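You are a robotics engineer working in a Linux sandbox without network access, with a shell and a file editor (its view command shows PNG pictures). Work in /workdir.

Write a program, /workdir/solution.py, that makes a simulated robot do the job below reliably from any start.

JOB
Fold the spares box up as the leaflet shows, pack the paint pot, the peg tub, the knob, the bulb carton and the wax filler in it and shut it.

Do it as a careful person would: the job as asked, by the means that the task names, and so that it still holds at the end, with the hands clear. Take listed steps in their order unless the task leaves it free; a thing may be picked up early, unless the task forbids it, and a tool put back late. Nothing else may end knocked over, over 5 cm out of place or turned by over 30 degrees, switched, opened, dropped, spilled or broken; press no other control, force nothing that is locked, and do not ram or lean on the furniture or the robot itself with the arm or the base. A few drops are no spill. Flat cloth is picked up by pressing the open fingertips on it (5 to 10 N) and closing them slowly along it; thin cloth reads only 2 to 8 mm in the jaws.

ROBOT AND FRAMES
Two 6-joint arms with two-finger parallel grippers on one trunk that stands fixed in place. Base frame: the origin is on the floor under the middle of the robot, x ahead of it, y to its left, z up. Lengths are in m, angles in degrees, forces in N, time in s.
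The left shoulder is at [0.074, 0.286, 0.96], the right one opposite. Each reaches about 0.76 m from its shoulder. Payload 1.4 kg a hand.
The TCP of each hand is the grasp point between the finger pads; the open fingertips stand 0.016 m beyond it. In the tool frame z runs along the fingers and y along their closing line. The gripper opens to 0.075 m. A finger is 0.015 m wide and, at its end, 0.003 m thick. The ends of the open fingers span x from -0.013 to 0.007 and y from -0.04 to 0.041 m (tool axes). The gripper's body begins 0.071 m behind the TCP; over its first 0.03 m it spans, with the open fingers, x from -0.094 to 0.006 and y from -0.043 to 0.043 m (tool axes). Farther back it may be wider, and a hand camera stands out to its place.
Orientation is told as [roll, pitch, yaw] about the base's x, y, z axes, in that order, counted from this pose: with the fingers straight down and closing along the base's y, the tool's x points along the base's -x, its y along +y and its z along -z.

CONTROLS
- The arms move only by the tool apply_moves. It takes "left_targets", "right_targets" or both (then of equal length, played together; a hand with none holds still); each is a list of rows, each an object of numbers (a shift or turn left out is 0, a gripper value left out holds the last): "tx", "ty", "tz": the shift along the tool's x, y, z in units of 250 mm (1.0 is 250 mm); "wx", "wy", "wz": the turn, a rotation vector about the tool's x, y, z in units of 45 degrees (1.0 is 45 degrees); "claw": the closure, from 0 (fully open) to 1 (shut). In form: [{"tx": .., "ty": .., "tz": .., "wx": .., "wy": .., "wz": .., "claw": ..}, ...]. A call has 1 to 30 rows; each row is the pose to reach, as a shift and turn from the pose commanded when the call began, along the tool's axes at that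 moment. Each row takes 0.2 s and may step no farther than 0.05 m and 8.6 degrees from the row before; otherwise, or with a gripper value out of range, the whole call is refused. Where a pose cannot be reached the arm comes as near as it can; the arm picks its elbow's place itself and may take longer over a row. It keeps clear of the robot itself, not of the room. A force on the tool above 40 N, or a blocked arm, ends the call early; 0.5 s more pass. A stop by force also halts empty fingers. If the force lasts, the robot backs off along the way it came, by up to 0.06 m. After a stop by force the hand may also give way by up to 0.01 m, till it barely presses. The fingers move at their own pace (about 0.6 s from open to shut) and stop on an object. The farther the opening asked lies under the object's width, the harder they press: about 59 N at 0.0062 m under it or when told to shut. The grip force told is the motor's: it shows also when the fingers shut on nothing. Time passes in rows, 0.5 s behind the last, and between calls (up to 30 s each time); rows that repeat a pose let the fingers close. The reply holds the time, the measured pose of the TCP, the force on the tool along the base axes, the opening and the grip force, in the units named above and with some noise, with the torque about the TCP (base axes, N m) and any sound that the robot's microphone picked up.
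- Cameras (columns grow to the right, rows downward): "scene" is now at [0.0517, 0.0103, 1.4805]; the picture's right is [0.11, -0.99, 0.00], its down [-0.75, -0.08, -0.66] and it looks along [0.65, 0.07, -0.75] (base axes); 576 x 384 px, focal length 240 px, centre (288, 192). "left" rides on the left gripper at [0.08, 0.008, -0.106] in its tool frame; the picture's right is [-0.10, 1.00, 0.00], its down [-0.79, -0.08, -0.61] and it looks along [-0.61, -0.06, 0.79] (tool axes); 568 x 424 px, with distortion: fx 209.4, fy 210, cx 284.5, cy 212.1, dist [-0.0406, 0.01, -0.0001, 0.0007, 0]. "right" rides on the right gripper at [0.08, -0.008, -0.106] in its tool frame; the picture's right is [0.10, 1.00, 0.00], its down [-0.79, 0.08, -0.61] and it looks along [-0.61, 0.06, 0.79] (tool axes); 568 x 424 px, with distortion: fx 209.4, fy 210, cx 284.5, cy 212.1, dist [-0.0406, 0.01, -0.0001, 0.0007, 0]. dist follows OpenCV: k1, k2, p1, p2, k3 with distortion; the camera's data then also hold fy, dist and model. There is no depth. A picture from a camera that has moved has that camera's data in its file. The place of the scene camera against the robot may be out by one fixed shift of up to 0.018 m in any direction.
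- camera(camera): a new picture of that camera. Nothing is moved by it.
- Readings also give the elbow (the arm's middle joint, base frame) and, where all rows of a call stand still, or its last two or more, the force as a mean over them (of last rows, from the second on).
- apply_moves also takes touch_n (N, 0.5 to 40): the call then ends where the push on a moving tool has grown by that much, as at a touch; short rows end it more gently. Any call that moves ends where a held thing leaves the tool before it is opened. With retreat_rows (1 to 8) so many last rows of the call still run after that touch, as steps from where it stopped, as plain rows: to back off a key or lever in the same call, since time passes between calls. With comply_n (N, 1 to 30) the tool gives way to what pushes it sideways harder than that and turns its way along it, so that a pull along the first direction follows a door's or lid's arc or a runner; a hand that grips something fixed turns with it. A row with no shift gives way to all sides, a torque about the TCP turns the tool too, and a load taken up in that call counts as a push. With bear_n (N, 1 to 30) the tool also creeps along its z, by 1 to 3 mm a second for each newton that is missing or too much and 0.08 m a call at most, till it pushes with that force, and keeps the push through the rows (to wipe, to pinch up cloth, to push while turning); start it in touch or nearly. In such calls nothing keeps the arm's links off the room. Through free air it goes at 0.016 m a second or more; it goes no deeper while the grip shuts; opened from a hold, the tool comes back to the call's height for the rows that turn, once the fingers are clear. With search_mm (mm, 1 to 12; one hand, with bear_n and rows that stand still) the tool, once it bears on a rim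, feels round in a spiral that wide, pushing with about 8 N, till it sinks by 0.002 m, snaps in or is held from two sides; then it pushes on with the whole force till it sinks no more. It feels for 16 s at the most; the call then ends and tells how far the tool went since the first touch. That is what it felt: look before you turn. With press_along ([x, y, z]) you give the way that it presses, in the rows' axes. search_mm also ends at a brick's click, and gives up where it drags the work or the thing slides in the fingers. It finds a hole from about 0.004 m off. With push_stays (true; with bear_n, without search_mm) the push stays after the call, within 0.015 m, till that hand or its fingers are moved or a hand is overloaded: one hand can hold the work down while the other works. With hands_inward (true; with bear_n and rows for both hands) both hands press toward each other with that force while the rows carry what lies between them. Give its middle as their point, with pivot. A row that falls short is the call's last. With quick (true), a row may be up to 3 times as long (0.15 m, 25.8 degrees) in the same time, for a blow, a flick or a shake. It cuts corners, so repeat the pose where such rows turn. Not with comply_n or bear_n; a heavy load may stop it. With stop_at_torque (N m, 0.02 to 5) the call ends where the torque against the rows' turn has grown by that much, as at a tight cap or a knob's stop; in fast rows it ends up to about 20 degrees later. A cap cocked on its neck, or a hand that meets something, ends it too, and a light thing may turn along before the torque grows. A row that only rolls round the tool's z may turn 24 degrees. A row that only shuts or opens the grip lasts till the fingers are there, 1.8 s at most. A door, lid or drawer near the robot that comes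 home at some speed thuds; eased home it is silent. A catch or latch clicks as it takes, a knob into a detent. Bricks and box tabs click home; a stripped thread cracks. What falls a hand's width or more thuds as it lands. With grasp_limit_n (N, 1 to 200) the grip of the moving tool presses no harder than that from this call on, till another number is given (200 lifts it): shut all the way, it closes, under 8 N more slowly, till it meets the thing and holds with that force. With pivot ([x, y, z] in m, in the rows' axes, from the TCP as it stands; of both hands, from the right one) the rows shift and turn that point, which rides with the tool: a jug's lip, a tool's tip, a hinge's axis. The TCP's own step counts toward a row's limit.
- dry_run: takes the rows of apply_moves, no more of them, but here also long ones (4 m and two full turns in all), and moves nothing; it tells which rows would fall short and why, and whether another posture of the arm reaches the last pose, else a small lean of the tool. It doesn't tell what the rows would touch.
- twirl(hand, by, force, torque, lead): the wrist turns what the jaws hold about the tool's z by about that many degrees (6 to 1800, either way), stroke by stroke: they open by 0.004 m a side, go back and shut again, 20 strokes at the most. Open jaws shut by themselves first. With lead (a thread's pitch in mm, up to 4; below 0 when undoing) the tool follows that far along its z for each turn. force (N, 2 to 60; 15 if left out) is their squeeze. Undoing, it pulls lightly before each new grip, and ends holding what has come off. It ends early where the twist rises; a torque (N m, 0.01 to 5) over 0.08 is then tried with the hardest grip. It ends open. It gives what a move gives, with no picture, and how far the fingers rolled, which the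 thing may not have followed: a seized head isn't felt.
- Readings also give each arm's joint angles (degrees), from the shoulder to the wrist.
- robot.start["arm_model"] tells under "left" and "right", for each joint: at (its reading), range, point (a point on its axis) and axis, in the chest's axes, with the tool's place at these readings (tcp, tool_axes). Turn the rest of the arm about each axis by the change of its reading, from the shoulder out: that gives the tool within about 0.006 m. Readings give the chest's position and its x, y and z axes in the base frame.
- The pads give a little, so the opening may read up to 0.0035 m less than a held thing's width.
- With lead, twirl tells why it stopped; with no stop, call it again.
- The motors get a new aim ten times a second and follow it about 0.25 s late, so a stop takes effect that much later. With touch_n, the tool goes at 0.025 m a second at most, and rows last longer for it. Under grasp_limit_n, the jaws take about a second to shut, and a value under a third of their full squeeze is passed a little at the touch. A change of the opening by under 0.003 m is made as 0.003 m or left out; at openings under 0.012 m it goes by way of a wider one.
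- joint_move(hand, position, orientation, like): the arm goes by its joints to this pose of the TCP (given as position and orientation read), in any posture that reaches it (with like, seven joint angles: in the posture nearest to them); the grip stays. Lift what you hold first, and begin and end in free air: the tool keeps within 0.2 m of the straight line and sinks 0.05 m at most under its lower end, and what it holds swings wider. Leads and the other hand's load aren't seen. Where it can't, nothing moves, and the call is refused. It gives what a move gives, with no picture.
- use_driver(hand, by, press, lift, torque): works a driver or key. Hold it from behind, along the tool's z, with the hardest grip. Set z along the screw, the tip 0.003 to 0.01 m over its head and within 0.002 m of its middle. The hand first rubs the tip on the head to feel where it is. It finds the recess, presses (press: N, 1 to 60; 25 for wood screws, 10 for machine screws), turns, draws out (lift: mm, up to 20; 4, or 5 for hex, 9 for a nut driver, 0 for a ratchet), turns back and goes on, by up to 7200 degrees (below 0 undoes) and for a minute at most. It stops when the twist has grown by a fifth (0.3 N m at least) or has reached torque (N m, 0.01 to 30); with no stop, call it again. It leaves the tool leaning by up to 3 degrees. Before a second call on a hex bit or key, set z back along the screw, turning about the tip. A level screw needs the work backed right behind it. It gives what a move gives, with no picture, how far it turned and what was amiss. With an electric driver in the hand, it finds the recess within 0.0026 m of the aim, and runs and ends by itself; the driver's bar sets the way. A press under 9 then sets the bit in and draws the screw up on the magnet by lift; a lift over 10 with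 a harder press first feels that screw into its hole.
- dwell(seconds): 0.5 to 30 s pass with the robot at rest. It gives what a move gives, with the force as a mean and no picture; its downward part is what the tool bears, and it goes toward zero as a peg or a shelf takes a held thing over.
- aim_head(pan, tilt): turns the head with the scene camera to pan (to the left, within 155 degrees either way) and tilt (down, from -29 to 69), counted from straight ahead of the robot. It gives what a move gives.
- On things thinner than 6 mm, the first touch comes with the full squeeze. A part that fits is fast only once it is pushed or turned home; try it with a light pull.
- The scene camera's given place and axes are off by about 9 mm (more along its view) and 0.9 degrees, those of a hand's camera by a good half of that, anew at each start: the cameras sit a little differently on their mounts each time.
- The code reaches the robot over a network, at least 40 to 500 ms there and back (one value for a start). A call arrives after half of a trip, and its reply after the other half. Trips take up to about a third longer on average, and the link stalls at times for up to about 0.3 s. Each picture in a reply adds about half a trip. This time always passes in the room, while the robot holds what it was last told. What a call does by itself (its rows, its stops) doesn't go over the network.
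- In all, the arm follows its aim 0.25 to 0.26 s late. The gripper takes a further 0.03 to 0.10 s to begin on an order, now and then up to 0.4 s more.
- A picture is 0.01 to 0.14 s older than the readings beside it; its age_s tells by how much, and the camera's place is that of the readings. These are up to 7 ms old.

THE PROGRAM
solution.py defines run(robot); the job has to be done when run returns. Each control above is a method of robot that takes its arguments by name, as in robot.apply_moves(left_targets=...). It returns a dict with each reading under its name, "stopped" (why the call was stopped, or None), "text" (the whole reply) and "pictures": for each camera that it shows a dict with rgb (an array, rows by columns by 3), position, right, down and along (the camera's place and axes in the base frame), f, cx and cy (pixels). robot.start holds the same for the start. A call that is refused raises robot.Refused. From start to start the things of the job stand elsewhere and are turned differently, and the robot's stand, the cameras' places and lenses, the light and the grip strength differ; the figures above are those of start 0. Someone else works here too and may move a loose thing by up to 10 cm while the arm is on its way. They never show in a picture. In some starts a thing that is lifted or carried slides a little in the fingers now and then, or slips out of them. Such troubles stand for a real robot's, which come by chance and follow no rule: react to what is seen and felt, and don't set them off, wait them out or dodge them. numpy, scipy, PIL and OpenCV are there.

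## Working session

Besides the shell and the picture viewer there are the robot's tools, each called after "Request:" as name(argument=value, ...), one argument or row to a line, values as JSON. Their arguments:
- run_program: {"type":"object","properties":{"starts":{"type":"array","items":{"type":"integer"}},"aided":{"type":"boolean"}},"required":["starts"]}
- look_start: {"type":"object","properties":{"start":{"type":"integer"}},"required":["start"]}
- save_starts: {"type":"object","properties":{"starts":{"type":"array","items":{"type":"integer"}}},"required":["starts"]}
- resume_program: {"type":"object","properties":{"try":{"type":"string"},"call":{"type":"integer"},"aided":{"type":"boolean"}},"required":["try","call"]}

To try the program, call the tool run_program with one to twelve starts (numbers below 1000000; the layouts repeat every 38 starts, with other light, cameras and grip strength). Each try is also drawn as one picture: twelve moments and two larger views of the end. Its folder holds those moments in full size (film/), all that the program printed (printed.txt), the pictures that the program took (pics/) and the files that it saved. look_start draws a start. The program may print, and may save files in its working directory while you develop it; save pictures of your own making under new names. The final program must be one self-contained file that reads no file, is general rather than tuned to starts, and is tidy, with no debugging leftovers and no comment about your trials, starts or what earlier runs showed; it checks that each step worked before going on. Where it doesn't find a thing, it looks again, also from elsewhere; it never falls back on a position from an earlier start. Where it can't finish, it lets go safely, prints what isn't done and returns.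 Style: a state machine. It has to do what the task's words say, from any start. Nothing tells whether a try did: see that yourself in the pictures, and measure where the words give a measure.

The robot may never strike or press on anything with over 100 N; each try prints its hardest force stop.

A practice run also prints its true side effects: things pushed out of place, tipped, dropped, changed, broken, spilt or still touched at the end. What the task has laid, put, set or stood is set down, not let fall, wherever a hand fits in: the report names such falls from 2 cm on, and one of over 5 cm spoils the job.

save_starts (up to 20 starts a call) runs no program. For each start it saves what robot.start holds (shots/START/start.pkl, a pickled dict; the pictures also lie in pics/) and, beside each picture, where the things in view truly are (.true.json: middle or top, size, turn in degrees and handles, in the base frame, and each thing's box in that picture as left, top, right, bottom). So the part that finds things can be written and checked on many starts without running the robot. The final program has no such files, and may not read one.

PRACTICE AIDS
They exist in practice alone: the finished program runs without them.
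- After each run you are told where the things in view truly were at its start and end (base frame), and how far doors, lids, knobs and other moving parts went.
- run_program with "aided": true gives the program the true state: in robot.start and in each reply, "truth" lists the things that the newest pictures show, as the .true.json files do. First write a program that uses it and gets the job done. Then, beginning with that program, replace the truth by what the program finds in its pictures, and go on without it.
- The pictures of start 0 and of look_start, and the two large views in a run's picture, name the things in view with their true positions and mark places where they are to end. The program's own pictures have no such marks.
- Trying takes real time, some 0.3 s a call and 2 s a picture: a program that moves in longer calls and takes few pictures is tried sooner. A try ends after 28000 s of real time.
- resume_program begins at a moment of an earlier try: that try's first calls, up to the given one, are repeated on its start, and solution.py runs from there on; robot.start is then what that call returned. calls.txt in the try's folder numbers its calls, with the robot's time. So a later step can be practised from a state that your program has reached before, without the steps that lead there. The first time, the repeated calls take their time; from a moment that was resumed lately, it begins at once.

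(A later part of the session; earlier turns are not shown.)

```bash
cd /workdir; cat dev/v0.py; cat tmp/t4.py; cat tmp/t7.py; cat dev/collect.py; cat dev/fake.py; cat dev/mont.py; cat dev/lg
```

```text
import numpy as np, cv2, pickle, glob, json
from scipy.spatial.transform import Rotation as Rot
np.set_printoptions(precision=4, suppress=True, linewidth=200)
EX,EY,EZ=np.eye(3)
def rot(a,deg): return Rot.from_rotvec(np.array(a,float)/np.linalg.norm(a)*np.radians(deg)).as_matrix()
def loadrun(d):
    out=pickle.load(open(d+'/data.pkl','rb')); fs=[f for f in sorted(glob.glob(d+'/pics/*.png')) if '000_' not in f]
    assert len(fs)==len(out)
    for o,f in zip(out,fs): assert o['cam'] in f; o['pic']['rgb']=cv2.imread(f)[:,:,::-1]; o['file']=f
    return out
HALF=[(-.1748,0),(-.1748,.043),(-.178,.045),(-.178,.074),(-.1748,.076),(-.1748,.101),(-.133,.1035),(-.133,.11),(-.133,.142),(-.1135,.1518),(-.074,.1518),(-.073,.1537),(.073,.1537),(.074,.1518),(.1085,.1518),(.1268,.142),(.1268,.11),(.1295,.103),(.1335,.115),(.145,.126),(.172,.141),(.245,.141),(.2595,.104),(.267,.1018),(.267,.0965),(.3065,.087),(.3065,0)]
OUT=np.array(HALF+[(x,-y) for x,y in HALF[-2:0:-1]])-[.0009,0]
def proj(pic,c,Rc,P):
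    d=(P-c)@Rc; z=np.maximum(d[...,2],1e-3); x=d[...,0]/z; y=d[...,1]/z
    if 'dist' in pic:
        k1,k2,p1,p2,k3=pic['dist']; r=np.minimum(x*x+y*y,4); s=1+r*(k1+r*(k2+r*k3))
        x,y=x*s+2*p1*x*y+p2*(r+2*x*x), y*s+p1*(r+2*y*y)+2*p2*x*y
    return np.stack([pic['cx']+pic['f']*x-OFF,pic['cy']+pic.get('fy',pic['f'])*y-OFF],-1)
import os; OFF=float(os.environ.get('OFF',0))
def campose(pic):
    R=np.array([pic['right'],pic['down'],pic['along']]).T; u,_,v=np.linalg.svd(R); return np.array(pic['position']),u@v
def chroma(rgb):
    a=cv2.GaussianBlur(rgb.astype('f4'),(0,0),0.7); l=np.log(a+4); return l[...,0]-l[...,2],a.mean(2)
def samp(im,uv): return cv2.remap(im,uv[...,0].astype('f4'),uv[...,1].astype('f4'),cv2.INTER_LINEAR,borderMode=cv2.BORDER_REPLICATE)
def fitflat(pic,cen,yaw,init=None,poly=None):
    poly=OUT if poly is None else poly
    Y,lum=chroma(pic['rgb']); B=rot(EZ,yaw); c,Rc=init or campose(pic)
    P=[];N=[]
    for a,b in zip(poly,np.roll(poly,-1,0)):
        l=np.linalg.norm(b-a); n=int(l/0.005)
        for t in (np.arange(n)+.5)/max(n,1): P.append(a+(b-a)*t); N.append(np.array([-(b-a)[1],(b-a)[0]])/l)
    P=np.c_[P,np.zeros(len(P))]@B.T+[*cen,.74]; N=np.c_[N,np.zeros(len(N))]@B.T; T=np.cross(N,EZ)
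    g=np.array([(x,y,0) for x in np.arange(-.16,.29,.01) for y in np.arange(-.08,.09,.01)])@B.T+[*cen,.743]
    H,W=Y.shape; ins=lambda u:(u[:,0]>3)&(u[:,0]<W-4)&(u[:,1]>3)&(u[:,1]<H-4)
    u=proj(pic,c,Rc,g); u=u[ins(u)]; l=samp(lum,u[None])[0]; card=np.median(samp(Y,u[None])[0][l>0.7*np.percentile(l,80)]); lc=np.percentile(l,70)
    u=proj(pic,c,Rc,P+N*0.04); u=u[ins(u)]; y=samp(Y,u[None])[0]; l=samp(lum,u[None])[0]; tab=np.median(y[(l>0.6*lc)&(y<card-0.06)&(y>card-0.3)])
    p=np.clip((Y-tab)/(card-tab),-1,1).astype('f4'); bad=cv2.dilate(((p<-0.75)|(cv2.blur(lum,(5,5))<0.42*lc)).astype('u1'),np.ones((5,5))).astype('f4'); p=np.maximum(p,0)
    for k in (30,30,20,20,12,8,5,4,4):
        Q=P+EZ*0.0028*(((c-P)*N).sum(1)<0)[:,None]
        u=proj(pic,c,Rc,Q); t=proj(pic,c,Rc,Q+T*1e-3)-u; t/=np.linalg.norm(t,axis=1)[:,None]+1e-9; n=np.c_[t[:,1],-t[:,0]]
        n*=np.sign((n*(proj(pic,c,Rc,Q+N*1e-3)-u)).sum(1))[:,None]
        w=3; s=np.arange(-k-w,k+w+1); uv=u[:,None]+n[:,None]*s[None,:,None]; pr=samp(p,uv); bd=samp(bad,uv)
        ker=np.r_[np.ones(w),0,-np.ones(w)][None]/w
        r=cv2.filter2D(pr,-1,ker)[:,w:-w]; r[cv2.filter2D(bd,-1,abs(ker))[:,w:-w]>0.01]=0
        i=np.argmax(r*np.exp(-0.5*(s[w:-w]/k)**2),1).clip(1,2*k-1); a=np.arange(len(i)); r0,r1,r2=r[a,i-1],r[a,i],r[a,i+1]
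        d=i-k+np.clip(0.5*(r0-r2)/np.minimum(r0-2*r1+r2,-1e-6),-1,1); ok=ins(u)&(r1>0.45)&((Q-c)@Rc[:,2]>0.03)
        J=np.stack([((proj(pic,c+e*1e-4,Rc,Q)-u)*n).sum(1)/1e-4 for e in np.eye(3)]+[((proj(pic,c,rot(e,np.degrees(1e-4))@Rc,Q)-u)*n).sum(1)/1e-4 for e in np.eye(3)],1)
        x=np.zeros(6); sg=max(k/5,0.7)
        for _ in range(6):
            ww=ok/(1+((d-J@x)/sg)**2)/sg**2; A=J.T@(J*ww[:,None])+np.diag([1/.004**2]*3+[1/.02**2]*3); x=np.linalg.solve(A,J.T@(ww*d))
        c=c+x[:3]; Rc=Rot.from_rotvec(x[3:]).as_matrix()@Rc
    e=d-J@x; inl=ok&(abs(e)<1.2)
    return dict(c=c,R=Rc,n=inl.sum(),nok=ok.sum(),rms=np.sqrt(np.mean(e[inl]**2)),A=A,u=u,ok=ok,inl=inl,lev=(card,tab),Q=Q,uv=u+n*d[:,None],nrm=n,bad=bad)
def tips(lum):
    """pixels of the two open fingertips"""
    out=[]
    for u0,u1 in ((190,285),(285,380)):
        w=cv2.resize(lum[150:250,u0:u1].astype('f4'),None,fx=4,fy=4,interpolation=cv2.INTER_CUBIC)
        dark=np.percentile(w[-120:],10); m=(w<(dark+np.median(w[:200]))/2).astype('u1')
        n,lab,st,_=cv2.connectedComponentsWithStats(m); k=1+np.argmax(st[1:,4]); v,u=np.nonzero(lab==k)
        top=v<v.min()+10; out.append([u0+(u[top].mean()+.5)/4-.5,150+v.min()/4-.5])
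    return np.array(out)
def ray(pic,uv):
    K=np.array([[pic['f'],0,pic['cx']-OFF],[0,pic.get('fy',pic['f']),pic['cy']-OFF],[0,0,1]])
    x=cv2.undistortPoints(np.array(uv,float).reshape(-1,1,2),K,np.array(pic.get('dist',np.zeros(5)),float))[:,0]
    return np.c_[x,np.ones(len(x))]
import sys; sys.path.insert(0,'dev')
from v0 import *
exec(open('dev/lib0.py').read().split('class Bot')[0])
def screws(h,q):
    sg=1 if h=='left' else -1; q=np.array(q,float)
    A=rot(EZ,-sg*q[0]); b=np.array([.06,.3*sg,.96]); n=A@EY
    p2=b+A@[.02,0,0]; A2=A@rot(EY,q[1]); p3=p2+A2@[0,0,.264]; A3=A2@rot(EY,q[2]-90); p4=p3+A3@[.245,0,.06]; A4=A3@rot(EY,q[3]); p5=p4+A4@[.074,0,0]
    A5=A4@rot(EZ,sg*(q[4]-90)); z=A5@EX; x0=-A5@EZ; R=np.c_[x0,np.cross(z,x0),z]@rot(EZ,-sg*q[5])
    return [(EZ,b),(n,p2),(n,p3),(n,p4),(A4@EZ,p5),(z,p5)],R,p5
for k in (14,1,8):
  D=pickle.load(open(f'tmp/fit{k}.pkl','rb'))
  for h in HANDS:
    rows=[]
    for o in D:
        if o['cam']!=h or o['fit']['n']<0.85*o['fit']['nok'] or o['fit']['n']<120: continue
        r=o['read']; p=np.array(r[h+'_position']); R=rpy(*r[h+'_orientation']); qq=np.delete(r[h+'_joint angles'],2); q=ik(h,p,R)
        S,Rk,p5=screws(h,q); c0,R0c=campose(o['pic']); f=o['fit']
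        w=Rot.from_matrix(f['R']@R0c.T).as_rotvec(); d=f['c']-c0
        cols=[np.r_[np.cross(a,c0-pt),a] for a,pt in S]
        com=p-R[:,2]*0.11+R[:,0]*-0.02
        tau=[a@np.cross(com-pt,-EZ) for a,pt in S]; t3=[a@np.cross((S[2][1]+S[3][1])/2-pt,-EZ) for a,pt in S]
        rows.append(dict(y=np.r_[d,w],cols=cols,R=R,c=c0,tau=tau,t3=t3,q=q,dq=q-qq,A=f['A'],p=p,ek=np.abs(Rk-R).max()))
    for i,r in enumerate(rows): r['dir']=np.sign(r['q']-rows[i-1]['q'])*np.array([-1 if h=='left' else 1,1,1,1,1 if h=='left' else -1,-1 if h=='left' else 1])
    def fit(names,show=False):
        M=[];pr=[]
        for r in rows:
            C=[];pr=[]
            C+=r['cols'];pr+=[.06]*6
            C+=[np.r_[r['R'][:,i],0,0,0] for i in range(3)];pr+=[.005]*3
            C+=[np.r_[0,0,0,r['R'][:,i]] for i in range(3)];pr+=[.009]*3
            C+=[np.r_[e,0,0,0] for e in np.eye(3)];pr+=[.002]*3
            if 'g' in names: C+=[r['cols'][j]*r['tau'][j] for j in range(1,6)];pr+=[.2]*5
            if 's' in names: C+=[r['cols'][j]*np.radians(r['q'][j]-[0,30,90,45,90,0][j]) for j in range(6)];pr+=[.03]*6
            if 'b' in names: C+=[r['cols'][j]*r['dir'][j] for j in range(6)];pr+=[.01]*6
            if 'G' in names: C+=[r['cols'][j]*np.tanh(r['tau'][j]/.01) for j in range(3,6)];pr+=[.01]*3
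            M.append(np.array(C).T)
        W=[np.linalg.inv(np.linalg.inv(r['A'])+np.diag([.0005**2]*3+[.002**2]*3)) for r in rows]
        H=sum(m.T@w@m for m,w in zip(M,W))+np.diag(1/np.array(pr)**2); x=np.linalg.solve(H,sum(m.T@w@r['y'] for m,w,r in zip(M,W,rows)))
        E=np.array([r['y']-m@x for m,r in zip(M,rows)]); tipe=np.array([e[:3]+np.cross(e[3:],r['p']-r['c']) for e,r in zip(E,rows)])
        print(k,h,len(rows),'%-4s'%names,'tip mm',(tipe.std(0)*1000).round(1),'deg',np.degrees(E[:,3:].std(0)).round(2), *(['\n     off',np.degrees(x[:6]).round(1),'mt',(x[6:9]*1e3).round(1),np.degrees(x[9:12]).round(1),(x[12:15]*1e3).round(1),'\n     ',np.degrees(x[15:]).round(2)] if show else []))
    print('chk',max(r['ek'] for r in rows),np.abs([r['dq'] for r in rows]).max(0))
    fit('');fit('g',True);fit('gs');fit('gb',True);fit('gG')
import sys; sys.path.insert(0,'dev')
from v0 import *
exec(open('dev/lib0.py').read().split('class Bot')[0])
exec(open('tmp/t4.py').read().split('for k in (14')[0].split("[0])\n",1)[1])
R_={}
for k in (14,1,8):
  D=pickle.load(open(f'tmp/fit{k}.pkl','rb'))
  for h in HANDS:
    rows=[]
    for o in D:
        if o['cam']!=h or o['fit']['n']<0.85*o['fit']['nok'] or o['fit']['n']<120: continue
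        r=o['read']; p=np.array(r[h+'_position']); R=rpy(*r[h+'_orientation']); q=ik(h,p,R)
        S,Rk,p5=screws(h,q); c0,R0c=campose(o['pic']); f=o['fit']
        w=Rot.from_matrix(f['R']@R0c.T).as_rotvec(); d=f['c']-c0
        rows.append(dict(y=np.r_[d,w],S=S,R=R,c=c0,q=q,A=f['A'],p=p,Rc=R0c,dist=np.linalg.norm(f['Q'][f['inl']]-c0,axis=1).mean()))
    for i,r in enumerate(rows): r['dir']=np.sign(r['q']-rows[i-1]['q'])*np.array([-1 if h=='left' else 1,1,1,1,1 if h=='left' else -1,-1 if h=='left' else 1])
    R_[k,h]=rows
def unit(v): return v/np.linalg.norm(v)
def design(r,names):
    S=r['S']; c0=r['c']; R=r['R']; C=[];pr=[];lab=[]
    rotc=lambda a,pt:np.r_[np.cross(a,c0-pt),a]; tr=lambda e:np.r_[e,0,0,0]
    def add(n,cs,s): C.extend(cs); pr.extend([s]*len(cs)); lab.extend([n]*len(cs))
    cols=[rotc(a,pt) for a,pt in S]; add('off',cols,.04)
    add('mt',[tr(R[:,i]) for i in range(3)],.005); add('mr',[np.r_[0,0,0,R[:,i]] for i in range(3)],.006)
    if 'w' in names: add('w',[tr(e) for e in np.eye(3)],.006)
    com=r['p']-R[:,2]*0.11-R[:,0]*0.03; tau=[a@np.cross(com-pt,-EZ) for a,pt in S]
    if 'g' in names: add('g',[cols[j]*tau[j] for j in range(1,6)],.15)
    if 't' in names: add('t',[rotc(e,S[0][1]) for e in (EX,EY)],.01)
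    if 'l' in names: add('l',[tr(unit(S[j+1][1]-S[j][1])) for j in range(4)],.003)
    if 'n' in names: add('n',[tr(S[1][0])],.003)
    if 'x' in names:
        u=[unit(S[j+1][1]-S[j][1]) for j in range(4)]
        add('x',[rotc(e,S[j+1][1]) for j in range(4) for e in (u[j],np.cross(u[j],S[1][0]))],.005)
    if 'b' in names: add('b',[cols[j]*r['dir'][j] for j in range(6)],.003)
    if 's' in names: add('s',[cols[j]*np.radians(r['q'][j]-[0,30,90,45,90,0][j]) for j in range(6)],.01)
    if 'd' in names: add('d',[tr(r['Rc'][:,2]*r['dist'])],.02)
    if 'h' in names: add('h',[cols[j]*f(np.radians(r['q'][j])*m) for j in range(6) for m in (1,2) for f in (np.sin,np.cos)],.005)
    return np.array(C).T,np.array(pr),lab
def fit(rows,names):
    M=[design(r,names)[0] for r in rows]; _,pr,lab=design(rows[0],names)
    W=[np.linalg.inv(np.linalg.inv(r['A'])+np.diag([.0004**2]*3+[.0015**2]*3)) for r in rows]
    H=sum(m.T@w@m for m,w in zip(M,W))+np.diag(1/pr**2); g=sum(m.T@w@r['y'] for m,w,r in zip(M,W,rows)); x=np.linalg.solve(H,g)
    ev=-0.5*(sum(r['y']@w@r['y'] for w,r in zip(W,rows))-g@x)-0.5*(np.linalg.slogdet(H)[1]+2*np.log(pr).sum())
    return x,ev,lab
def err(rows,names,x):
    E=np.array([r['y']-design(r,names)[0]@x for r in rows]); return np.array([e[:3]+np.cross(e[3:],r['p']-r['c']) for e,r in zip(E,rows)])
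if __name__=='__main__':
  for names in ('g','gw','gwt','gwl','gwn','gwx','gwb','gws','gwd','gwh','glt','gltxn','gwtlnxb','gwtlnxbsd','gwtlnxbhd'):
    ev=0;T=[];V=[]
    for key,rows in R_.items():
        x,e,lab=fit(rows,names); ev+=e; T.append(err(rows,names,x))
        for a in range(4):
            x8=fit(rows[a::4],names)[0]; V.append(err([r for i,r in enumerate(rows) if i%4!=a],names,x8))
        if names in('gwtlnxbsd',): print('   ',key,*[n+str((x[np.array(lab)==n]*1000).round(1)) for n in ('w','t','l','n','d','s')])
    print(names,round(ev),(np.sqrt((np.vstack(T)**2).mean(0))*1e3).round(2),'cv8',(np.sqrt((np.vstack(V)**2).mean(0))*1e3).round(2))
def run(robot, N=6):
    b = Bot(robot); b.strict=False
    L,Rr='left','right'; out=[]
    def cam(c):
        r=robot.camera(camera=c); p={k:v for k,v in r['pictures'][c].items() if k!='rgb'}
        out.append(dict(cam=c,pic=p,read={k:v for k,v in b.last.items() if k not in('pictures','text','truth')},truth=r.get('truth')))
    def face(h,x,y,z,pit=35): return np.array([x,y,z]),rot(EZ,np.degrees(np.arctan2(y-.3*SG[h],x-.06)))@rpy(0,-pit,0)
    park={h:face(h,0.27,0.45*SG[h],1.07) for h in HANDS}
    b.play({h:[(*face(h,max(b.cmd[h][0][0],.3),b.cmd[h][0][1],1.05,30),0),(*park[h],0)] for h in HANDS},step=0.045)
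    for pan,tilt in ((0,62),(38,55)):
        b.last=robot.aim_head(pan=pan,tilt=tilt); cam('scene')
    T={t['name']:t for o in out for t in o['truth']}; F=Frame({'truth':list(T.values())})
    rng=np.random.default_rng(int(F.c[0]*1e4))
    C=np.array([F.p(x,y,0) for x in(-.17,-.07,.07,.26) for y in(-.12,.12)])
    def ok(h,p,R):
        X=p+HP@R.T
        return margin(h,p,R)>5 and X[:,2].min()>0.82 and X[:,0].max()<0.52 and (X[:,1].max()<0.30 or X[:,2].min()>1.02 or X[:,0].max()<0.42 and X[:,1].max()<0.36)
    def line(h,A,B):
        w=Rot.from_matrix(A[1].T@B[1]).as_rotvec()
        return all(ok(h,A[0]+(B[0]-A[0])*t,A[1]@Rot.from_rotvec(w*t).as_matrix()) for t in np.linspace(0,1,12))
    for h in HANDS:
        mid=(np.array([0.36,0.15*SG[h],1.04]),rpy(0,-25,0)); seq(b,h,[mid],step=0.045); cam(h)
        n=0
        for it in range(20000):
            p=np.array([rng.uniform(.25,.52),rng.uniform(-.15,.28),rng.uniform(.84,.98)])
            R=rot(EX,rng.uniform(-50,50))@rot(EY,-rng.uniform(-10,45))@rpy(0,0,rng.uniform(-100,100))
            c=p+R@np.array([.08,0,-.106]); d=(C-c)@R; al=d@np.array([-.61,0,.79])
            u=d[:,1]/al; v=d@np.array([-.79,0,-.61])/al
            if ((al>0)&(abs(u)<1.25)&(abs(v)<.95)).sum()<7 or not ok(h,p,R) or not line(h,b.cmd[h],(p,R)): continue
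            b.play({h:[(p,R,0)]*2},step=0.045); cam(h); n+=1
            if n>=N and line(h,b.cmd[h],mid): break
        seq(b,h,[mid],step=0.045)
        if h==Rr:
            for nm in rng.permutation(['paint pot','peg tub','knob','bulb carton','wax filler'])[:2]:
                if nm not in T: continue
                c=np.array(T[nm]['centre']); pit=next(q for q in range(10,70,5) if margin(h,*face(h,c[0],c[1],0.775,q))>4 and margin(h,*hi(up(face(h,c[0],c[1],0.775,q),0.05),0.05))>4)
                P=hi(up(face(h,c[0],c[1],0.775,pit),0.05),0.05)
                b.play({h:[(*face(h,0.4,-0.15,0.98,30),0),(*P,0),(*P,0)]},step=0.045); cam(h)
            seq(b,h,[face(h,0.4,-0.15,0.98,30)],step=0.045)
        seq(b,h,[park[h]],step=0.045)
    b.last=robot.aim_head(pan=0,tilt=62); cam('scene')
    pickle.dump(out,open('data.pkl','wb'))
"""ideal kinematic stand-in: python3 dev/fake.py START"""
import sys, pickle, json, runpy, copy, numpy as np
from scipy.spatial.transform import Rotation as Rot
R0=np.diag([-1.,1,-1])
class Fake:
    class Refused(Exception): pass
    def __init__(s,st):
        s.start=pickle.load(open(f'/workdir/shots/{st}/start.pkl','rb'))
        d={}
        for c in ['scene','left','right']:
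            for t in json.load(open(f'/workdir/shots/{st}/pics/000_{c}.true.json'))['things']: d[t['name']]=t
        exec(sys.argv[3]) if len(sys.argv)>3 else 0; s.start['truth']=list(d.values()); s.s=dict(s.start)
    def rep(s,stopped=None):
        s.s['t']+=1; r=dict(s.s); r['stopped']=stopped; return r
    def apply_moves(s,left_targets=None,right_targets=None,**kw):
        st=None
        for h,rows in (('left',left_targets),('right',right_targets)):
            if not rows: continue
            assert len(rows)<=30
            p0=np.array(s.s[h+'_position']);R=Rot.from_euler('xyz',s.s[h+'_orientation'],degrees=True).as_matrix()@R0
            for r in rows:
                p=p0+R@np.array([r.get(k,0) for k in('tx','ty','tz')])*.25
                Q=R@Rot.from_rotvec(np.array([r.get(k,0) for k in('wx','wy','wz')])*45,degrees=True).as_matrix()
                s.s[h+'_position']=list(p.round(5));s.s[h+'_orientation']=list(Rot.from_matrix(Q@R0).as_euler('xyz',degrees=True).round(3))
                if 'claw' in r: s.s[h+'_finger_gap']=0.075*(1-r['claw'])
                if 'touch_n' in kw and (p+Q[:,2]*0.016)[2]<0.74: st='touch';break
        return s.rep(st)
    def __getattr__(s,n): return lambda **k: s.rep()
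f=Fake(int(sys.argv[1]))
if __import__("os").environ.get("HOME_POSE"):
    for h,g in (("left",1),("right",-1)): f.start[h+"_position"]=f.s[h+"_position"]=[0.38,0.15*g,0.8]
runpy.run_path(sys.argv[2] if len(sys.argv)>2 else "/workdir/solution.py")["run"](f)
import sys, cv2, numpy as np
def mont(files,out,cols=3,scale=1.0,flip=True,crop=None):
    ims=[]
    for f in files:
        a=cv2.imread(f)
        if flip and 'scene' not in f and 'film' not in f: a=a[::-1,::-1]
        if crop and (('scene' in f)==(len(crop)>4)): a=a[crop[1]:crop[3],crop[0]:crop[2]]
        a=cv2.resize(a,None,fx=scale,fy=scale,interpolation=cv2.INTER_CUBIC if scale>1 else cv2.INTER_AREA)
        cv2.putText(a,f.split('/')[-1][:-4],(3,12),cv2.FONT_HERSHEY_SIMPLEX,0.45,(0,255,255),1)
        ims.append(a)
    H=max(i.shape[0] for i in ims);W=max(i.shape[1] for i in ims)
    rows=(len(ims)+cols-1)//cols
    M=np.zeros((H*rows,W*cols,3),np.uint8)
    for k,i in enumerate(ims): M[k//cols*H:k//cols*H+i.shape[0],k%cols*W:k%cols*W+i.shape[1]]=i
    cv2.imwrite(out,M)
if __name__=='__main__':
    import argparse
    ap=argparse.ArgumentParser();ap.add_argument('files',nargs='+');ap.add_argument('-o',default='/workdir/tmp/a.png');ap.add_argument('-c',type=int,default=3);ap.add_argument('-s',type=float,default=1);ap.add_argument('-k',default=None)
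    a=ap.parse_args();mont(a.files,a.o,a.c,a.s,crop=a.k and list(map(int,a.k.split(','))))
#!/bin/bash
cat runs/$1*/log.txt | sed -E 's/FW=(89|90) //; s/[LR]FE=(89|90) //g; s/RBE=78 //; s/LBE=81 //; s/[LR]S=(88|89) //g; s/IW=10[0-3] //; s/ WT=7[89]//'
```

```bash
cd /workdir; for n in 018 029 031 032; do d=$(ls -d runs/${n}_start14); echo "=== $d"; sed -n '/^def run/,$p' $d/solution.py; done
```

```text
=== runs/018_start14
def run(robot):
    b = Bot(robot)
    cam=lambda c: robot.camera(camera=c)
    F=Frame(robot.start)
    robot.aim_head(pan=0,tilt=62)
    hold(b,F,'left',0,0.126,18,F.o(-20,0,0))
    F=Frame(b.last)
    RR=F.o(8,0,0)
    b.go('right', tip(F.p(0,-0.172,0.12),RR,-0.0375), RR, claw=0,quiet=True)
    b.go('right', tip(F.p(0,-0.172,0.015),RR,-0.0375),quiet=True)
    b.go('right', tip(F.p(0,-0.172,-0.02),RR,-0.0375), step=0.004,touch_n=4,quiet=True)
    p0=b.cmd['right'][0]+RR@np.array([0,-0.0375,0.016]); off=p0-F.p(0,-0.172,0)
    def at(a,push,dz=0,**k):
        r=0.26; t=np.radians(a); R=F.o(8,-0.6*a,0)
        return b.go('right', tip(F.p(0,0.1065-r*np.cos(t)+push*np.cos(t/2),r*np.sin(t)+dz-0.5*push*np.sin(t))+off,R,-0.0375),R,step=0.008,**k)
    at(0,0.0,-0.002,quiet=True); at(0,0.035,-0.002)
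    for a in (10,20,30,40,47,54):
        r=at(a,0.035+a*0.0002)
    for a in (45,35,25,18): at(a,0.03,quiet=True)
    at(10,0.03);at(5,0.025,quiet=True);at(3,-0.02,quiet=True)
    b.go('right',b.cmd['right'][0]+[0,0,0.1],quiet=True)
    b.sync('left'); b.go('left',b.cmd['left'][0]+F.R@[0,0.02,0.08])
    F=Frame(cam('scene'))
    # take the left side
    Rf=rot(EX,-90)@rpy(0,0,0)
    G=lambda a,r=0.025,F=F:grip(F,'LS',{'LS':a},-0.01,0.1065+r,Rf)
    p,R=G(42)
    b.go('left',p+F.R@[0,0.04,0.05],R,claw=claw(0.034),quiet=True)
    b.go('left',p+F.R@[0,0.04,0.012],R,quiet=True)
    b.go('left',p+F.R@[0,0.04,-0.02],R,step=0.004,touch_n=4)
    dz=b.cmd['left'][0][2]-p[2]; print('dz',dz)
    b.go('left',p+[0,0,dz+0.002],R,step=0.008); cam('left')
    b.go('left',p+[0,0,dz+0.002],R,claw=1); cam('left')
    for a in (60,80,100,118):
        p,R=G(a); b.go('left',p+[0,0,-0.002],R)
    cam('left')
    p,R=G(90); b.go('left',p,R); b.go('left',p,R,claw=0.6); cam('left')
=== runs/029_start14
def run(robot):
    b = Bot(robot)
    cam=lambda c: robot.camera(camera=c)
    L,Rr='left','right'
    F=Frame(cam('scene'))
    take_side(b,F,Rr)
    P=b.cmd[L]; seq(b,L,[P],0.4,quiet=True); seq(b,L,[up(P,0.05),hi(up(P,0.1),0.03)],quiet=True)
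    seq(b,L,[(np.array([0.36,0.34,0.9]),rpy(0,-15,0))],quiet=True)
    for a in (50,60,75,90,105,120,136,0,120,105,90,75,60,75,86):
        if a==0: show(robot.dwell(seconds=8)); continue
        r=seq(b,Rr,[wall(F,Rr,a,r=0.02)],quiet=True); r=robot.dwell(seconds=0.5); print(a,(F.R.T@r['right_ft_torque']).round(2),(F.R.T@r['right_contact_force']).round(1))
    r=cam('scene'); show(r); F=Frame(r)
    for k in (-1,1):
        R=F.o(-15,0,0)
        def at(e,z=0.012,r=0.04): 
            t=np.radians(e); return tip(F.p(k*(0.0731+r*np.cos(t)),0.1065-r*np.sin(t),z),R),R
        seq(b,L,[at(-35,0.09,0.05),at(-35,r=0.05)],1,quiet=True)
        for e0,e1 in((-35,15),(15,45),(45,90),(90,130)):
            seq(b,L,[at(e) for e in span(e0,e1)]); cam(L)
        show(robot.dwell(seconds=6))
        seq(b,L,[at(e) for e in span(130,70)]+[at(70,0.09)]); show(cam('scene'))
=== runs/031_start14
def run(robot):
    b = Bot(robot)
    cam=lambda c: robot.camera(camera=c)
    L,Rr='left','right'
    def regrip(h):
        P=b.cmd[h]; seq(b,h,[P],0.75,quiet=True); seq(b,h,[P],1)
    def ears(h,F):
      g=SG[h]
      for front in (1,0):
        e0=45; a=76
        def fn(beta): return [(h,P) for P in [hi(ear(F,h,front,e0,a,beta),0.055)]+[ear(F,h,front,e,a,beta) for e in (e0,90,140)]]
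        m,k=best(fn,beta=[0,-10,10,-20,20])[0]; print(m,k); beta=k['beta']
        E=lambda e:ear(F,h,front,e,a,beta)
        P=(E(15)[0],E(e0)[1])
        seq(b,h,[hi(b.cmd[h],0.02),hi(P,0.055),up(P,0.04),P],0.3,quiet=True); cam(h); seq(b,h,[P],1); seq(b,h,[E(e0)])
        seq(b,h,[E(e) for e in span(e0,90)]); cam(h)
        seq(b,h,[E(e) for e in span(90,140)]); show(robot.dwell(seconds=6)); cam(h)
        seq(b,h,[E(e) for e in span(130,85)],quiet=True)
        P=b.cmd[h]; seq(b,h,[P],0.7,quiet=True); seq(b,h,[up(P,0.05)]); show(cam('scene'))
    F=Fr(0.42,0.05,12); seq(b,Rr,[wall(F,Rr,84)],quiet=True)
    regrip(Rr); F=Frame(cam('scene')); ears(L,F)
    F=Frame(cam('scene')); P=wall(F,L,80,0.0,-15)
    seq(b,L,[up(P,0.07),P],0.4,quiet=True); seq(b,L,[P],1)
    P=b.cmd[Rr]; seq(b,Rr,[P],0.5,quiet=True); seq(b,Rr,[up(P,0.07)],quiet=True)
    F=Fr(0.385,0.02,0); seq(b,L,[wall(F,L,84,0.0,-15)],quiet=True); regrip(L)
    F=Frame(cam('scene')); ears(Rr,F)
=== runs/032_start14
def run(robot):
    b = Bot(robot)
    cam=lambda c: robot.camera(camera=c)
    L,Rr='left','right'
    F=Frame(cam('scene')); do_ear(b,F,Rr,1)
    seq(b,Rr,[hi(b.cmd[Rr],0.04),(np.array([0.33,-0.25,0.92]),rpy(0,0,90))],quiet=True)
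    F=Frame(cam('scene'))
    P=b.cmd[L]; seq(b,L,[P],0.7,quiet=True); seq(b,L,[wall(F,L,84,0.01,15)],quiet=True); seq(b,L,[b.cmd[L]],1)
    def at(t): return wall(moved(F,rot(EY,-t),(-0.0766,0,HZ),(0.09*t/85,0,-0.004*min(1,t/10))),L,89,0.01,15)
    for a0,a1 in ((0,15),(15,35),(35,60),(60,85)):
        seq(b,L,[at(t) for t in span(a0,a1)]); show(cam('scene'))
    show(robot.dwell(seconds=6))
    seq(b,L,[at(t) for t in span(85,0)]); regrip(b,L); show(cam('scene'))
```

View /workdir/start0/pics/000_scene.png

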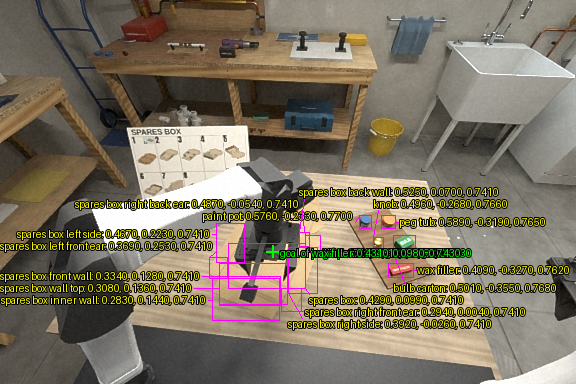

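```bash
cd /workdir; for n in 028 035 036 039 040 041 042; do d=$(ls -d runs/${n}_start14); echo "=== $d"; sed -n '/^def run/,$p' $d/solution.py; done
```

```text
=== runs/028_start14
def run(robot):
    b = Bot(robot)
    cam=lambda c: robot.camera(camera=c)
    F=Frame(cam('scene'))
    L,Rr='left','right'
    def W(F,a,c=None,**k): return seq(b,L,[wall(F,L,a,0.01,-15)],c,**k)
    W(F,78,0.5,quiet=True); W(F,78,1,quiet=True)
    F=Fr(0.39,0.05,10); W(F,85)
    hold(b,F,Rr,0.0,-0.124,16,F.o(20,-15,0))
    def lift(a): return wall(moved(F,rot(EX,a),(0,-0.1065,HZ)),L,85-0.7*a,0.01,-15)
    for a0,a1 in ((0,20),(20,40),(40,58)):
        seq(b,L,[lift(a) for a in span(a0,a1)]); show(cam('scene'))
    robot.dwell(seconds=3)
    seq(b,L,[lift(a) for a in span(58,0)],quiet=True)
    b.sync(Rr); seq(b,Rr,[hi(b.cmd[Rr],0.09)])
    r=cam('scene'); show(r); F=Frame(r)
    R=F.o(48,0,0)@rot(EY,15); print(to_rpy(R))
    R=wall(F,Rr,42,beta=-20)[1]
    y=0.015*np.sign((F.R.T@R[:,1])[2])*-1
    def T(Y,z): return tip(F.p(0,-Y,z),R,y),R
    seq(b,Rr,[T(0.175,0.06),T(0.175,0.015)],claw(0.03),quiet=True)
    seq(b,Rr,[T(0.175,0.003),T(0.14,0.003),T(0.130,0.012)]); cam(Rr)
    P=wall(F,Rr,42,beta=-20,r=0.02)
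    seq(b,Rr,[P]); seq(b,Rr,[P],1)
    P=b.cmd[L]; seq(b,L,[P],0.4,quiet=True); seq(b,L,[up(P,0.05),hi(up(P,0.1),0.03)],quiet=True)
    seq(b,L,[(np.array([0.36,0.34,0.9]),rpy(0,-15,0))],quiet=True)
    for a in (50,60,75,90,105,120,136):
        r=seq(b,Rr,[wall(F,Rr,a,r=0.02)],quiet=True); r=robot.dwell(seconds=0.5); print(a,F.R.T@r['right_ft_torque'],F.R.T@r['right_contact_force'])
    show(robot.dwell(seconds=8))
    for a in (120,105,90,75,60,75,86):
        r=seq(b,Rr,[wall(F,Rr,a,r=0.02)],quiet=True); r=robot.dwell(seconds=0.5); print(a,F.R.T@r['right_ft_torque'],F.R.T@r['right_contact_force'])
    show(cam('scene'))
=== runs/035_start14
def run(robot):
    b = Bot(robot)
    cam=lambda c: robot.camera(camera=c)
    L,Rr='left','right'
    F=Fr(0.414,0.017,-1)
    def at(X,z,gap,pit=0):
        R=F.o(0,pit,0)@rot(EZ,-90); y=gap/2*np.sign(R[:,1]@F.R[:,0])
        return tip(F.p(X,-0.03,z),R,y),R,claw(gap)
    b.cmd[Rr]=at(-0.043,0.03,0.05)[:2]
    def go(*P): r=b.play({Rr:list(P)},step=0.012); print('     tip',tipat(b,F,Rr)); return r
    P=b.cmd[L]; seq(b,L,[P],0.7); seq(b,L,[(P[0]+[0,0,0.05],rpy(0,5,0)),(np.array([0.36,0.3,0.88]),rpy(0,0,0))])
    for z in (0.02,0.01,0.0): go(at(-0.043,z,0.05)); cam(Rr)
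    p,R=b.cmd[Rr]; p=p+EZ*0.012
    for g in (0.04,0.03,0.02,0.0): 
        r=go((p,R,claw(g))); cam(Rr); extra(r)
    go((p,R,0.5)); go((p+EZ*0.06,R,0.5)); show(cam('scene')); cam(Rr)
=== runs/036_start14
def run(robot):
    b = Bot(robot); b.lax=5
    cam=lambda c: robot.camera(camera=c)
    L,Rr='left','right'
    F=Fr(0.414,0.017,-1)
    def at(X,z,gap,pit=0):
        R=F.o(0,pit,0)@rot(EZ,-90); y=gap/2*np.sign(R[:,1]@F.R[:,0])
        return tip(F.p(X,-0.03,z),R,y),R,claw(gap)
    b.cmd[Rr]=at(-0.043,0.0,0.05)[:2]
    def go(*P): r=b.play({Rr:list(P)},step=0.012); print('     tip',tipat(b,F,Rr)); return r
    p,R=b.cmd[Rr]
    for g,dz in ((0.05,-0.008),(0.04,-0.008),(0.03,0),(0.02,0.008),(0.0,0.012)): 
        r=go((p+EZ*dz,R,claw(g))); cam(Rr); extra(r)
    go((p+EZ*0.012,R,0.5)); go((p+EZ*0.08,R,0.5)); show(cam('scene')); cam(Rr)
=== runs/039_start14
def run(robot):
    b = Bot(robot); b.lax=5
    cam=lambda c: robot.camera(camera=c)
    L,Rr='left','right'
    def go(*P,**k): r=b.play({Rr:list(P)},step=0.012,**k); extra(r); return r
    p,R=b.cmd[Rr]
    go((p,R,1),grasp_limit_n=6); print(b.last['right_grip_force'])
    for dz in (0.01,0.02,0.03,0.04):
        go((p-EZ*dz,R,1)); print(b.last['right_grip_force'])
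    cam(Rr); go((p,R,1))
    go((p,R,0.6)); show(cam('scene')); cam(Rr)
=== runs/040_start14
def run(robot):
    b = Bot(robot); b.lax=5
    cam=lambda c: robot.camera(camera=c)
    L,Rr='left','right'
    F=Fr(0.417,0.014,-3)
    seq(b,Rr,[fwall(F)],0.6); seq(b,Rr,[fwall(F)],1,grasp_limit_n=200)
    G=Fr(0.345,-0.02,60)
    seq(b,Rr,[hi(fwall(F),0.01),hi(fwall(Fr(0.37,0.0,20)),0.01),hi(fwall(G),0.01),fwall(G)]); regrip(b,Rr)
    show(cam('scene')); cam(Rr)
    N=nose(G,6); seq(b,Rr,[fwall(N)])
    print(best(lambda beta:[(L,flap(G,'TUCK',a,beta)) for a in (45,90,145)],beta=[-10,-20,-30]))
    T=lambda F,a:flap(F,'TUCK',a,-20)
    P=(T(N,0)[0],T(G,45)[1])
    seq(b,L,[hi(b.cmd[L],0.03),hi(up(P,0.06),0.03),up(P,0.06)],0); show(cam(L)); 
    seq(b,L,[P],0); show(cam(L)); show(cam('scene'))
    seq(b,L,[P],1); show(cam(L))
    b.play({L:[(*T(G,45),None)],Rr:[(*fwall(G),None)]})
    seq(b,L,[T(G,a) for a in span(45,145)]); robot.dwell(seconds=6);show(cam('scene'))
    seq(b,L,[T(G,a) for a in span(135,90)]); P=b.cmd[L]; seq(b,L,[P],0.6); seq(b,L,[hi(P,0.06)]);show(cam('scene'))
=== runs/041_start14
def run(robot):
    b = Bot(robot); b.lax=5
    cam=lambda c: robot.camera(camera=c)
    L,Rr='left','right'
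    G0=Fr(0.345,-0.02,60); G=Fr(0.347,-0.024,57)
    b.cmd[Rr]=fwall(nose(G0,6))
    wedge(b,G,L,'TUCK',Rr,fwall(G0),-30); cam(L)
    twist(b,G,L,'TUCK',beta=-30)
    P=b.cmd[L]; seq(b,L,[P],0.6); seq(b,L,[hi(P,0.06)]);show(cam('scene'))
    G0=Fr(0.345,0.04,-3)
    seq(b,L,[(np.array([0.36,0.35,0.9]),rpy(0,0,0))])
    seq(b,Rr,[hi(b.cmd[Rr],0.01),hi(fwall(G0),0.01),fwall(G0)]); regrip(b,Rr)
    G=Frame(cam('scene')); seq(b,Rr,[fwall(nose(G0,7))])
    wedge(b,G,L,'LW',Rr,fwall(G0),-38); cam(L)
    twist(b,G,L,'LW',beta=-38)
    P=b.cmd[L]; seq(b,L,[P],0.6); show(cam('scene'))
=== runs/042_start14
def run(robot):
    b = Bot(robot); b.lax=5
    cam=lambda c: robot.camera(camera=c)
    L,Rr='left','right'
    G=Fr(0.357,0.037,-6)
    P=b.cmd[Rr]; seq(b,Rr,[P],0.6); seq(b,Rr,[hi(P,0.07),(np.array([0.36,-0.3,0.9]),rpy(0,0,-20))])
    twist(b,G,L,'LW',beta=-38)
    H=Fr(0.35,-0.01,15)
    seq(b,L,[flap(G,'LW',90,-38),flap(H,'LW',90,-38)]); regrip(b,L); G=Frame(cam('scene'))
    seq(b,L,[flap(nose(H,6),'LW',80,-38)]); show(cam('scene'))
    wedge(b,G,Rr,'RW',L,flap(H,'LW',85,-38),-38); cam(Rr)
    P=b.cmd[L]; seq(b,L,[P],0.6); seq(b,L,[hi(P,0.06),(np.array([0.36,0.35,0.9]),rpy(0,0,0))])
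    twist(b,G,Rr,'RW',beta=-38)
    P=b.cmd[Rr]; seq(b,Rr,[P],0.6); show(cam('scene'))
```

```bash
cd /workdir; for n in 046 050 051 052; do d=$(ls -d runs/${n}_start14); echo "=== $d"; sed -n '/^def run/,$p' $d/solution.py; done; dev/lg 050 | cut -c1-150 | tail -30
```

```text
=== runs/046_start14
def run(robot):
    b = Bot(robot); b.lax=5
    cam=lambda c: robot.camera(camera=c)
    L,Rr='left','right'
    G=Fr(0.386,-0.006,8)
    seq(b,L,[rod(G,45,0,0.175,0.075,0.01,-20),rod(G,40,0,0.175,0.17,0.02,-20),(np.array([0.38,0.33,0.9]),rpy(0,0,0))])
    P=b.cmd[Rr]; seq(b,Rr,[P],0.6); seq(b,Rr,[hi(P,0.09)]); show(cam('scene'))
    items=[('wax',(0.518,-0.221),0.02,0.022,-5-90,(-0.025,0.05),90),('bulb',(0.591,-0.283),0.032,0.052,8-90,(0.03,0.055),0),('knob',(0.621,-0.201),0.028,0.03,None,(0.03,-0.005),None),('tub',(0.686,-0.285),0.027,0.042,None,(0.03,-0.062),None),('pot',(0.708,-0.201),0.036,0.036,None,(-0.022,-0.04),None)]
    for n,xy,hgt,w,yaw,cell,pyaw in items:
        p=np.array([*xy,0.752+max(hgt-0.008,0.02)])
        az=np.degrees(np.arctan2(xy[1]+0.3,xy[0]-0.06))
        def O(pit,y,az): return rot(EZ,az)@rot(EY,-pit)@rpy(0,0,y-az)
        yaw=az if yaw is None else {'wax':85,'bulb':8}[n]
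        pit=next(q for q in range(0,60,5) if min(margin(Rr,*Q) for Q in [(p,O(q,yaw,az)),hi((p,O(q,yaw,az)),0.09)])>4)
        R=O(pit,yaw,az); print(n,pit)
        seq(b,Rr,[hi((p,R),0.07)],claw(w+0.03),quiet=True); exact(b,Rr,(p,R)); cam(Rr)
        seq(b,Rr,[b.cmd[Rr]],1,grasp_limit_n=10); seq(b,Rr,[hi(b.cmd[Rr],0.08)])
        turn=(8+90-yaw if n=='wax' else 8+0-yaw if n=='bulb' else 20-yaw)
        Q=G.p(*cell,p[2]-0.752+0.004),rot(EZ,turn)@R
        seq(b,Rr,[hi(Q,0.08)],quiet=True); exact(b,Rr,hi(Q,0.004)); seq(b,Rr,[hi(b.cmd[Rr],-0.008)])
        seq(b,Rr,[b.cmd[Rr]],claw(w+0.012)); seq(b,Rr,[hi(b.cmd[Rr],0.08)]); cam(Rr)
    seq(b,Rr,[(np.array([0.36,-0.3,0.9]),rpy(0,0,0))]); show(cam('scene'))
=== runs/050_start14
def run(robot):
    b = Bot(robot); b.lax=5
    cam=lambda c: robot.camera(camera=c)
    L,Rr='left','right'
    G=Fr(0.393,-0.04,5)
    R=G.R@rot(EX,45)@rpy(0,0,0)@rot(EZ,-90)
    P=lambda X,Y=-0.04,z=0.062:(tip(G.p(X,Y,z),R),R)
    seq(b,Rr,[P(-0.095,-0.12,0.09),P(-0.095)],1); cam(L)
    seq(b,Rr,[P(-0.078)],step=0.004); show(cam(L))
    seq(b,Rr,[P(-0.068)],step=0.003); show(cam(L))
    for a,pit in ((72,30),(78,25)):
        seq(b,L,[hook(G,90,a,pit,35,0.02)],step=0.005); show(cam(L))
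    seq(b,Rr,[P(-0.10,-0.06,0.07),(np.array([0.30,-0.26,0.84]),G.o(45,0,0))]); seq(b,Rr,[b.cmd[Rr]],0)
    for a,pit in ((84,25),(90,20),(96,20),(102,20)):
        seq(b,L,[hook(G,90,a,pit,35,0.01)],step=0.005); cam(L); show(cam(Rr))
    robot.dwell(seconds=6)
    seq(b,L,[hi(b.cmd[L],0.08)]); show(cam(Rr)); robot.dwell(seconds=10); show(cam(Rr))
=== runs/051_start14
def run(robot):
    b = Bot(robot); b.lax=5
    cam=lambda c: robot.camera(camera=c)
    L,Rr='left','right'
    G=Fr(0.385,-0.003,10); P=fwall(Fr(0.38,0,13),-0.04); N=fwall(nose(Fr(0.38,0,13),9),-0.04); b.cmd[Rr]=N
    seq(b,Rr,[P])
    R=G.R@rot(EY,-42)@rot(EX,-15)@R0
    T=lambda X,z:(tip(G.p(X,0.02,z),R),R)
    seq(b,L,[hi(T(0.25,0.06),0.03),T(0.295,0.045),T(0.295,0.025)],1); cam(L)
    for X,z in ((0.275,0.025),(0.258,0.022),(0.245,0.015),(0.238,0.005),(0.238,-0.004)):
        seq(b,L,[T(X,z)],step=0.008); cam(L); show(cam('scene'))
    robot.dwell(seconds=6); show(cam(L))
    seq(b,L,[T(0.27,0.05),T(0.26,0.08)]); show(cam(L)); show(cam('scene'))
    seq(b,Rr,[N])
    X=0.165
    A=rod(G,0,0,X,0.15,-0.006,-20); seq(b,L,[hi(A,0.08),A,rod(G,0,0,X,0.085,-0.006,-20)],1)
    seq(b,Rr,[hi(P,-0.012)])
    lead=0.015; last=-99
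    for i in range(20):
        t=tipat(b,G,L); a=np.degrees(np.arctan2(t[2],t[0]-0.0766))
        if a>85: break
        lead=lead+0.008 if a-last<4 else (0.025 if a>30 else lead); last=a
        seq(b,L,[rod(G,a,0,X,0.075,-lead,-20+a/5)],step=0.015)
    cam(L); extra(robot.dwell(seconds=6)); show(cam('scene'))
    seq(b,L,[rod(G,45,0,0.175,0.075,0.01,-20),rod(G,40,0,0.175,0.17,0.02,-20)])
    P=b.cmd[Rr]; seq(b,Rr,[P],0.6); seq(b,Rr,[hi(P,0.09)]); G=Frame(cam('scene'))
    R=G.R@rot(EX,45)@rpy(0,0,0)@rot(EZ,-90); P=tip(G.p(-0.0735,-0.04,0.022),R),R
    seq(b,Rr,[hi(P,0.07),P],0.55,grasp_limit_n=200); seq(b,Rr,[P],1); G=Frame(cam('scene'))
    A=rod(G,35,5,0.21,0.16,0.025,-20); seq(b,L,[hi(A,0.04),A,rod(G,35,5,0.21,0.075,0.025,-20)],1)
    seq(b,L,[rod(G,a,5,0.21,0.075,0.012,-15) for a in (50,65,80,88)],step=0.01)
    seq(b,L,[rod(G,88,8,0.245,0.05,0.012,-15),hook(G,88,10,25),hook(G,90,12,50,35),hook(G,90,22,70,35)],step=0.01); cam(L); show(cam('scene'))
    P=b.cmd[Rr]; seq(b,Rr,[P],0.6); seq(b,Rr,[(G.p(-0.08,-0.10,0.075),R),(G.p(-0.09,-0.2,0.1),R),(np.array([0.33,-0.24,0.84]),G.o(45,0,0))],0.6); seq(b,Rr,[b.cmd[Rr]],0); show(cam(Rr))
    for a,pit in ((35,70),(50,60),(62,45),(70,35),(76,30),(82,25),(90,20),(98,20)):
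        G=Frame(b.r.camera(camera=Rr))
        seq(b,L,[hook(G,90,a,pit,35,0.04-0.04*a/98)],step=0.01); show(cam(L))
    robot.dwell(seconds=6)
    seq(b,L,[hi(b.cmd[L],0.12)]); show(cam(Rr)); robot.dwell(seconds=10); show(cam(Rr))
=== runs/052_start14
def run(robot):
    b = Bot(robot); b.lax=5
    cam=lambda c: robot.camera(camera=c)
    L,Rr='left','right'
    G=Fr(0.385,-0.003,10); P=fwall(Fr(0.38,0,13),-0.04); N=fwall(nose(Fr(0.38,0,13),9),-0.04); b.cmd[Rr]=N
    seq(b,Rr,[P])
    R=G.R@rot(EY,-42)@rot(EX,-15)@R0
    T=lambda X,z:(tip(G.p(X,0.02,z),R),R)
    seq(b,L,[hi(T(0.25,0.06),0.03),T(0.295,0.045),T(0.295,0.034)],1); cam(L)
    for X,z in ((0.275,0.036),(0.255,0.036),(0.240,0.030),(0.232,0.018),(0.232,0.005),(0.234,-0.004)):
        seq(b,L,[T(X,z)],step=0.008); cam(L)
    robot.dwell(seconds=6); show(cam(L))
    seq(b,L,[T(0.27,0.05),T(0.26,0.08)]); show(cam(L)); show(cam('scene'))
    seq(b,Rr,[N])
    X=0.165
    A=rod(G,0,0,X,0.15,-0.006,-20); seq(b,L,[hi(A,0.08),A,rod(G,0,0,X,0.085,-0.006,-20)],1)
    seq(b,Rr,[hi(P,-0.012)])
    lead=0.015; last=-99
    for i in range(20):
        t=tipat(b,G,L); a=np.degrees(np.arctan2(t[2],t[0]-0.0766))
        if a>85: break
        lead=lead+0.008 if a-last<4 else (0.025 if a>30 else lead); last=a
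        seq(b,L,[rod(G,a,0,X,0.075,-lead,-20+a/5)],step=0.015,quiet=True)
    cam(L); extra(robot.dwell(seconds=6)); show(cam('scene'))
    seq(b,L,[rod(G,45,0,0.175,0.075,0.01,-20),rod(G,40,0,0.175,0.17,0.02,-20)])
    P=b.cmd[Rr]; seq(b,Rr,[P],0.6); seq(b,Rr,[hi(P,0.09)]); G=Frame(cam('scene'))
    R=G.R@rot(EX,45)@rpy(0,0,0)@rot(EZ,-90); P=tip(G.p(-0.0735,-0.04,0.022),R),R
    seq(b,Rr,[hi(P,0.07),P],0.55,grasp_limit_n=200); seq(b,Rr,[P],1); G=Frame(cam('scene'))
    A=rod(G,35,5,0.21,0.16,0.025,-20); seq(b,L,[hi(A,0.04),A,rod(G,35,5,0.21,0.075,0.025,-20)],1)
    seq(b,L,[rod(G,a,5,0.21,0.075,0.012,-15) for a in (50,65,80,88)],step=0.01)
    seq(b,L,[rod(G,88,8,0.245,0.05,0.012,-15),hook(G,88,10,25),hook(G,90,12,50,35),hook(G,90,22,70,35)],step=0.01); cam(L); show(cam('scene'))
    P=b.cmd[Rr]; seq(b,Rr,[P],0.6); seq(b,Rr,[(G.p(-0.08,-0.10,0.075),R),(G.p(-0.09,-0.2,0.1),R),(np.array([0.33,-0.24,0.84]),G.o(45,0,0))],0.6); seq(b,Rr,[b.cmd[Rr]],0); show(cam(Rr))
    for a,pit in ((22,70),(35,70),(50,60),(62,45),(70,35),(76,30),(82,25),(90,20),(98,20)):
        G=Frame(b.r.camera(camera=Rr))
        seq(b,L,[hook(G,90,a,pit,0,0.02)],step=0.01); cam(L)
    robot.dwell(seconds=6)
    seq(b,L,[hi(b.cmd[L],0.12)]); show(cam(Rr)); robot.dwell(seconds=10); show(cam(Rr))
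804 r [304 -98 814] lag [-1 -1 -1] [0 0 0] F [0 0 1] g0.0  ([0.393, -0.04, 0.741], -85.0, 0) LW=87 LID=62 TUCK=84 RW=87
806 r [316 -99 812] lag [4 1 1] [ 0 -1  0] F [-2  1  0] g0.0  ([0.395, -0.039, 0.741], -84.0, 0) LW=87 LID=62 TUCK=86 RW=87
   T  LW=87 LID=62 TUCK=86 RW=87
807 r [326 -99 812] lag [4 2 1] [ 0 -1  0] F [-3  0  0] g0.0  ([0.398, -0.037, 0.741], -81.0, 0) LW=87 LID=63 TUCK=88 RW=87
   T  LW=87 LID=63 TUCK=88 RW=87
809 l [356 -13 839] lag [-1 -1  0] [1 0 0] F [-1  0  1] g0.0  LW=87 LID=74 TUCK=82 RW=87
   T  LW=87 LID=74 TUCK=82 RW=87
810 l [352 -15 828] lag [ 1  1 -1] [1 0 0] F [ 0 -1  1] g0.0  LW=87 LID=80 TUCK=67 RW=87
   T  LW=87 LID=80 TUCK=67 RW=87
814 r [ 301 -259  839] lag [-1 -1  1] [0 1 0] F [-2  1  0] g0.0  LW=87 LID=80 TUCK=67
815 r [ 300 -259  839] lag [-1 -1  1] [0 0 0] F [0 0 1] g75.1  LW=87 LID=80 TUCK=67
816 l [353 -28 822] lag [-1  3 -6] [2 0 0] F [0 2 3] g0.0  LW=87 LID=83 TUCK=57
   T  BW=90 LW=87 LID=83 TUCK=57 RW=87
818 l [355 -32 816] lag [ -3   8 -12] [3 1 1] F [-2  2  6] g0.0  BW=90 LW=87 LID=85 TUCK=43 RW=87
   T  BW=90 LW=87 LID=85 TUCK=43
819 l [357 -36 812] lag [ -5  12 -21] [4 1 1] F [-2  4  9] g0.0  ([0.401, -0.041, 0.741], -81.0, 0) BW=90 LW=88 LID=86 TUCK=31
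   T  BW=90 LW=88 LID=86 TUCK=31 RW=88
820 l [365 -45 810] lag [-11  21 -31] [7 3 2] F [-1  2  9] g0.0  ([0.404, -0.045, 0.741], -80.0, 0) BW=90 LW=88 LID=87 TUCK=21 RW=88
   T  BW=90 LW=88 LID=87 TUCK=21
828 l [345 -20 848] lag [ 9 -4 12] [-1 -3  1] F [-1  1 -3] g0.0  ([0.393, -0.036, 0.742], -81.0, 0) LW=87 LID=77 TUCK=42 RW=87
   T  ([0.393, -0.036, 0.741], -81.0, 0) LW=87 LID=77 TUCK=42 RW=87
   T  LW=87 LID=77 TUCK=42 RW=87
```

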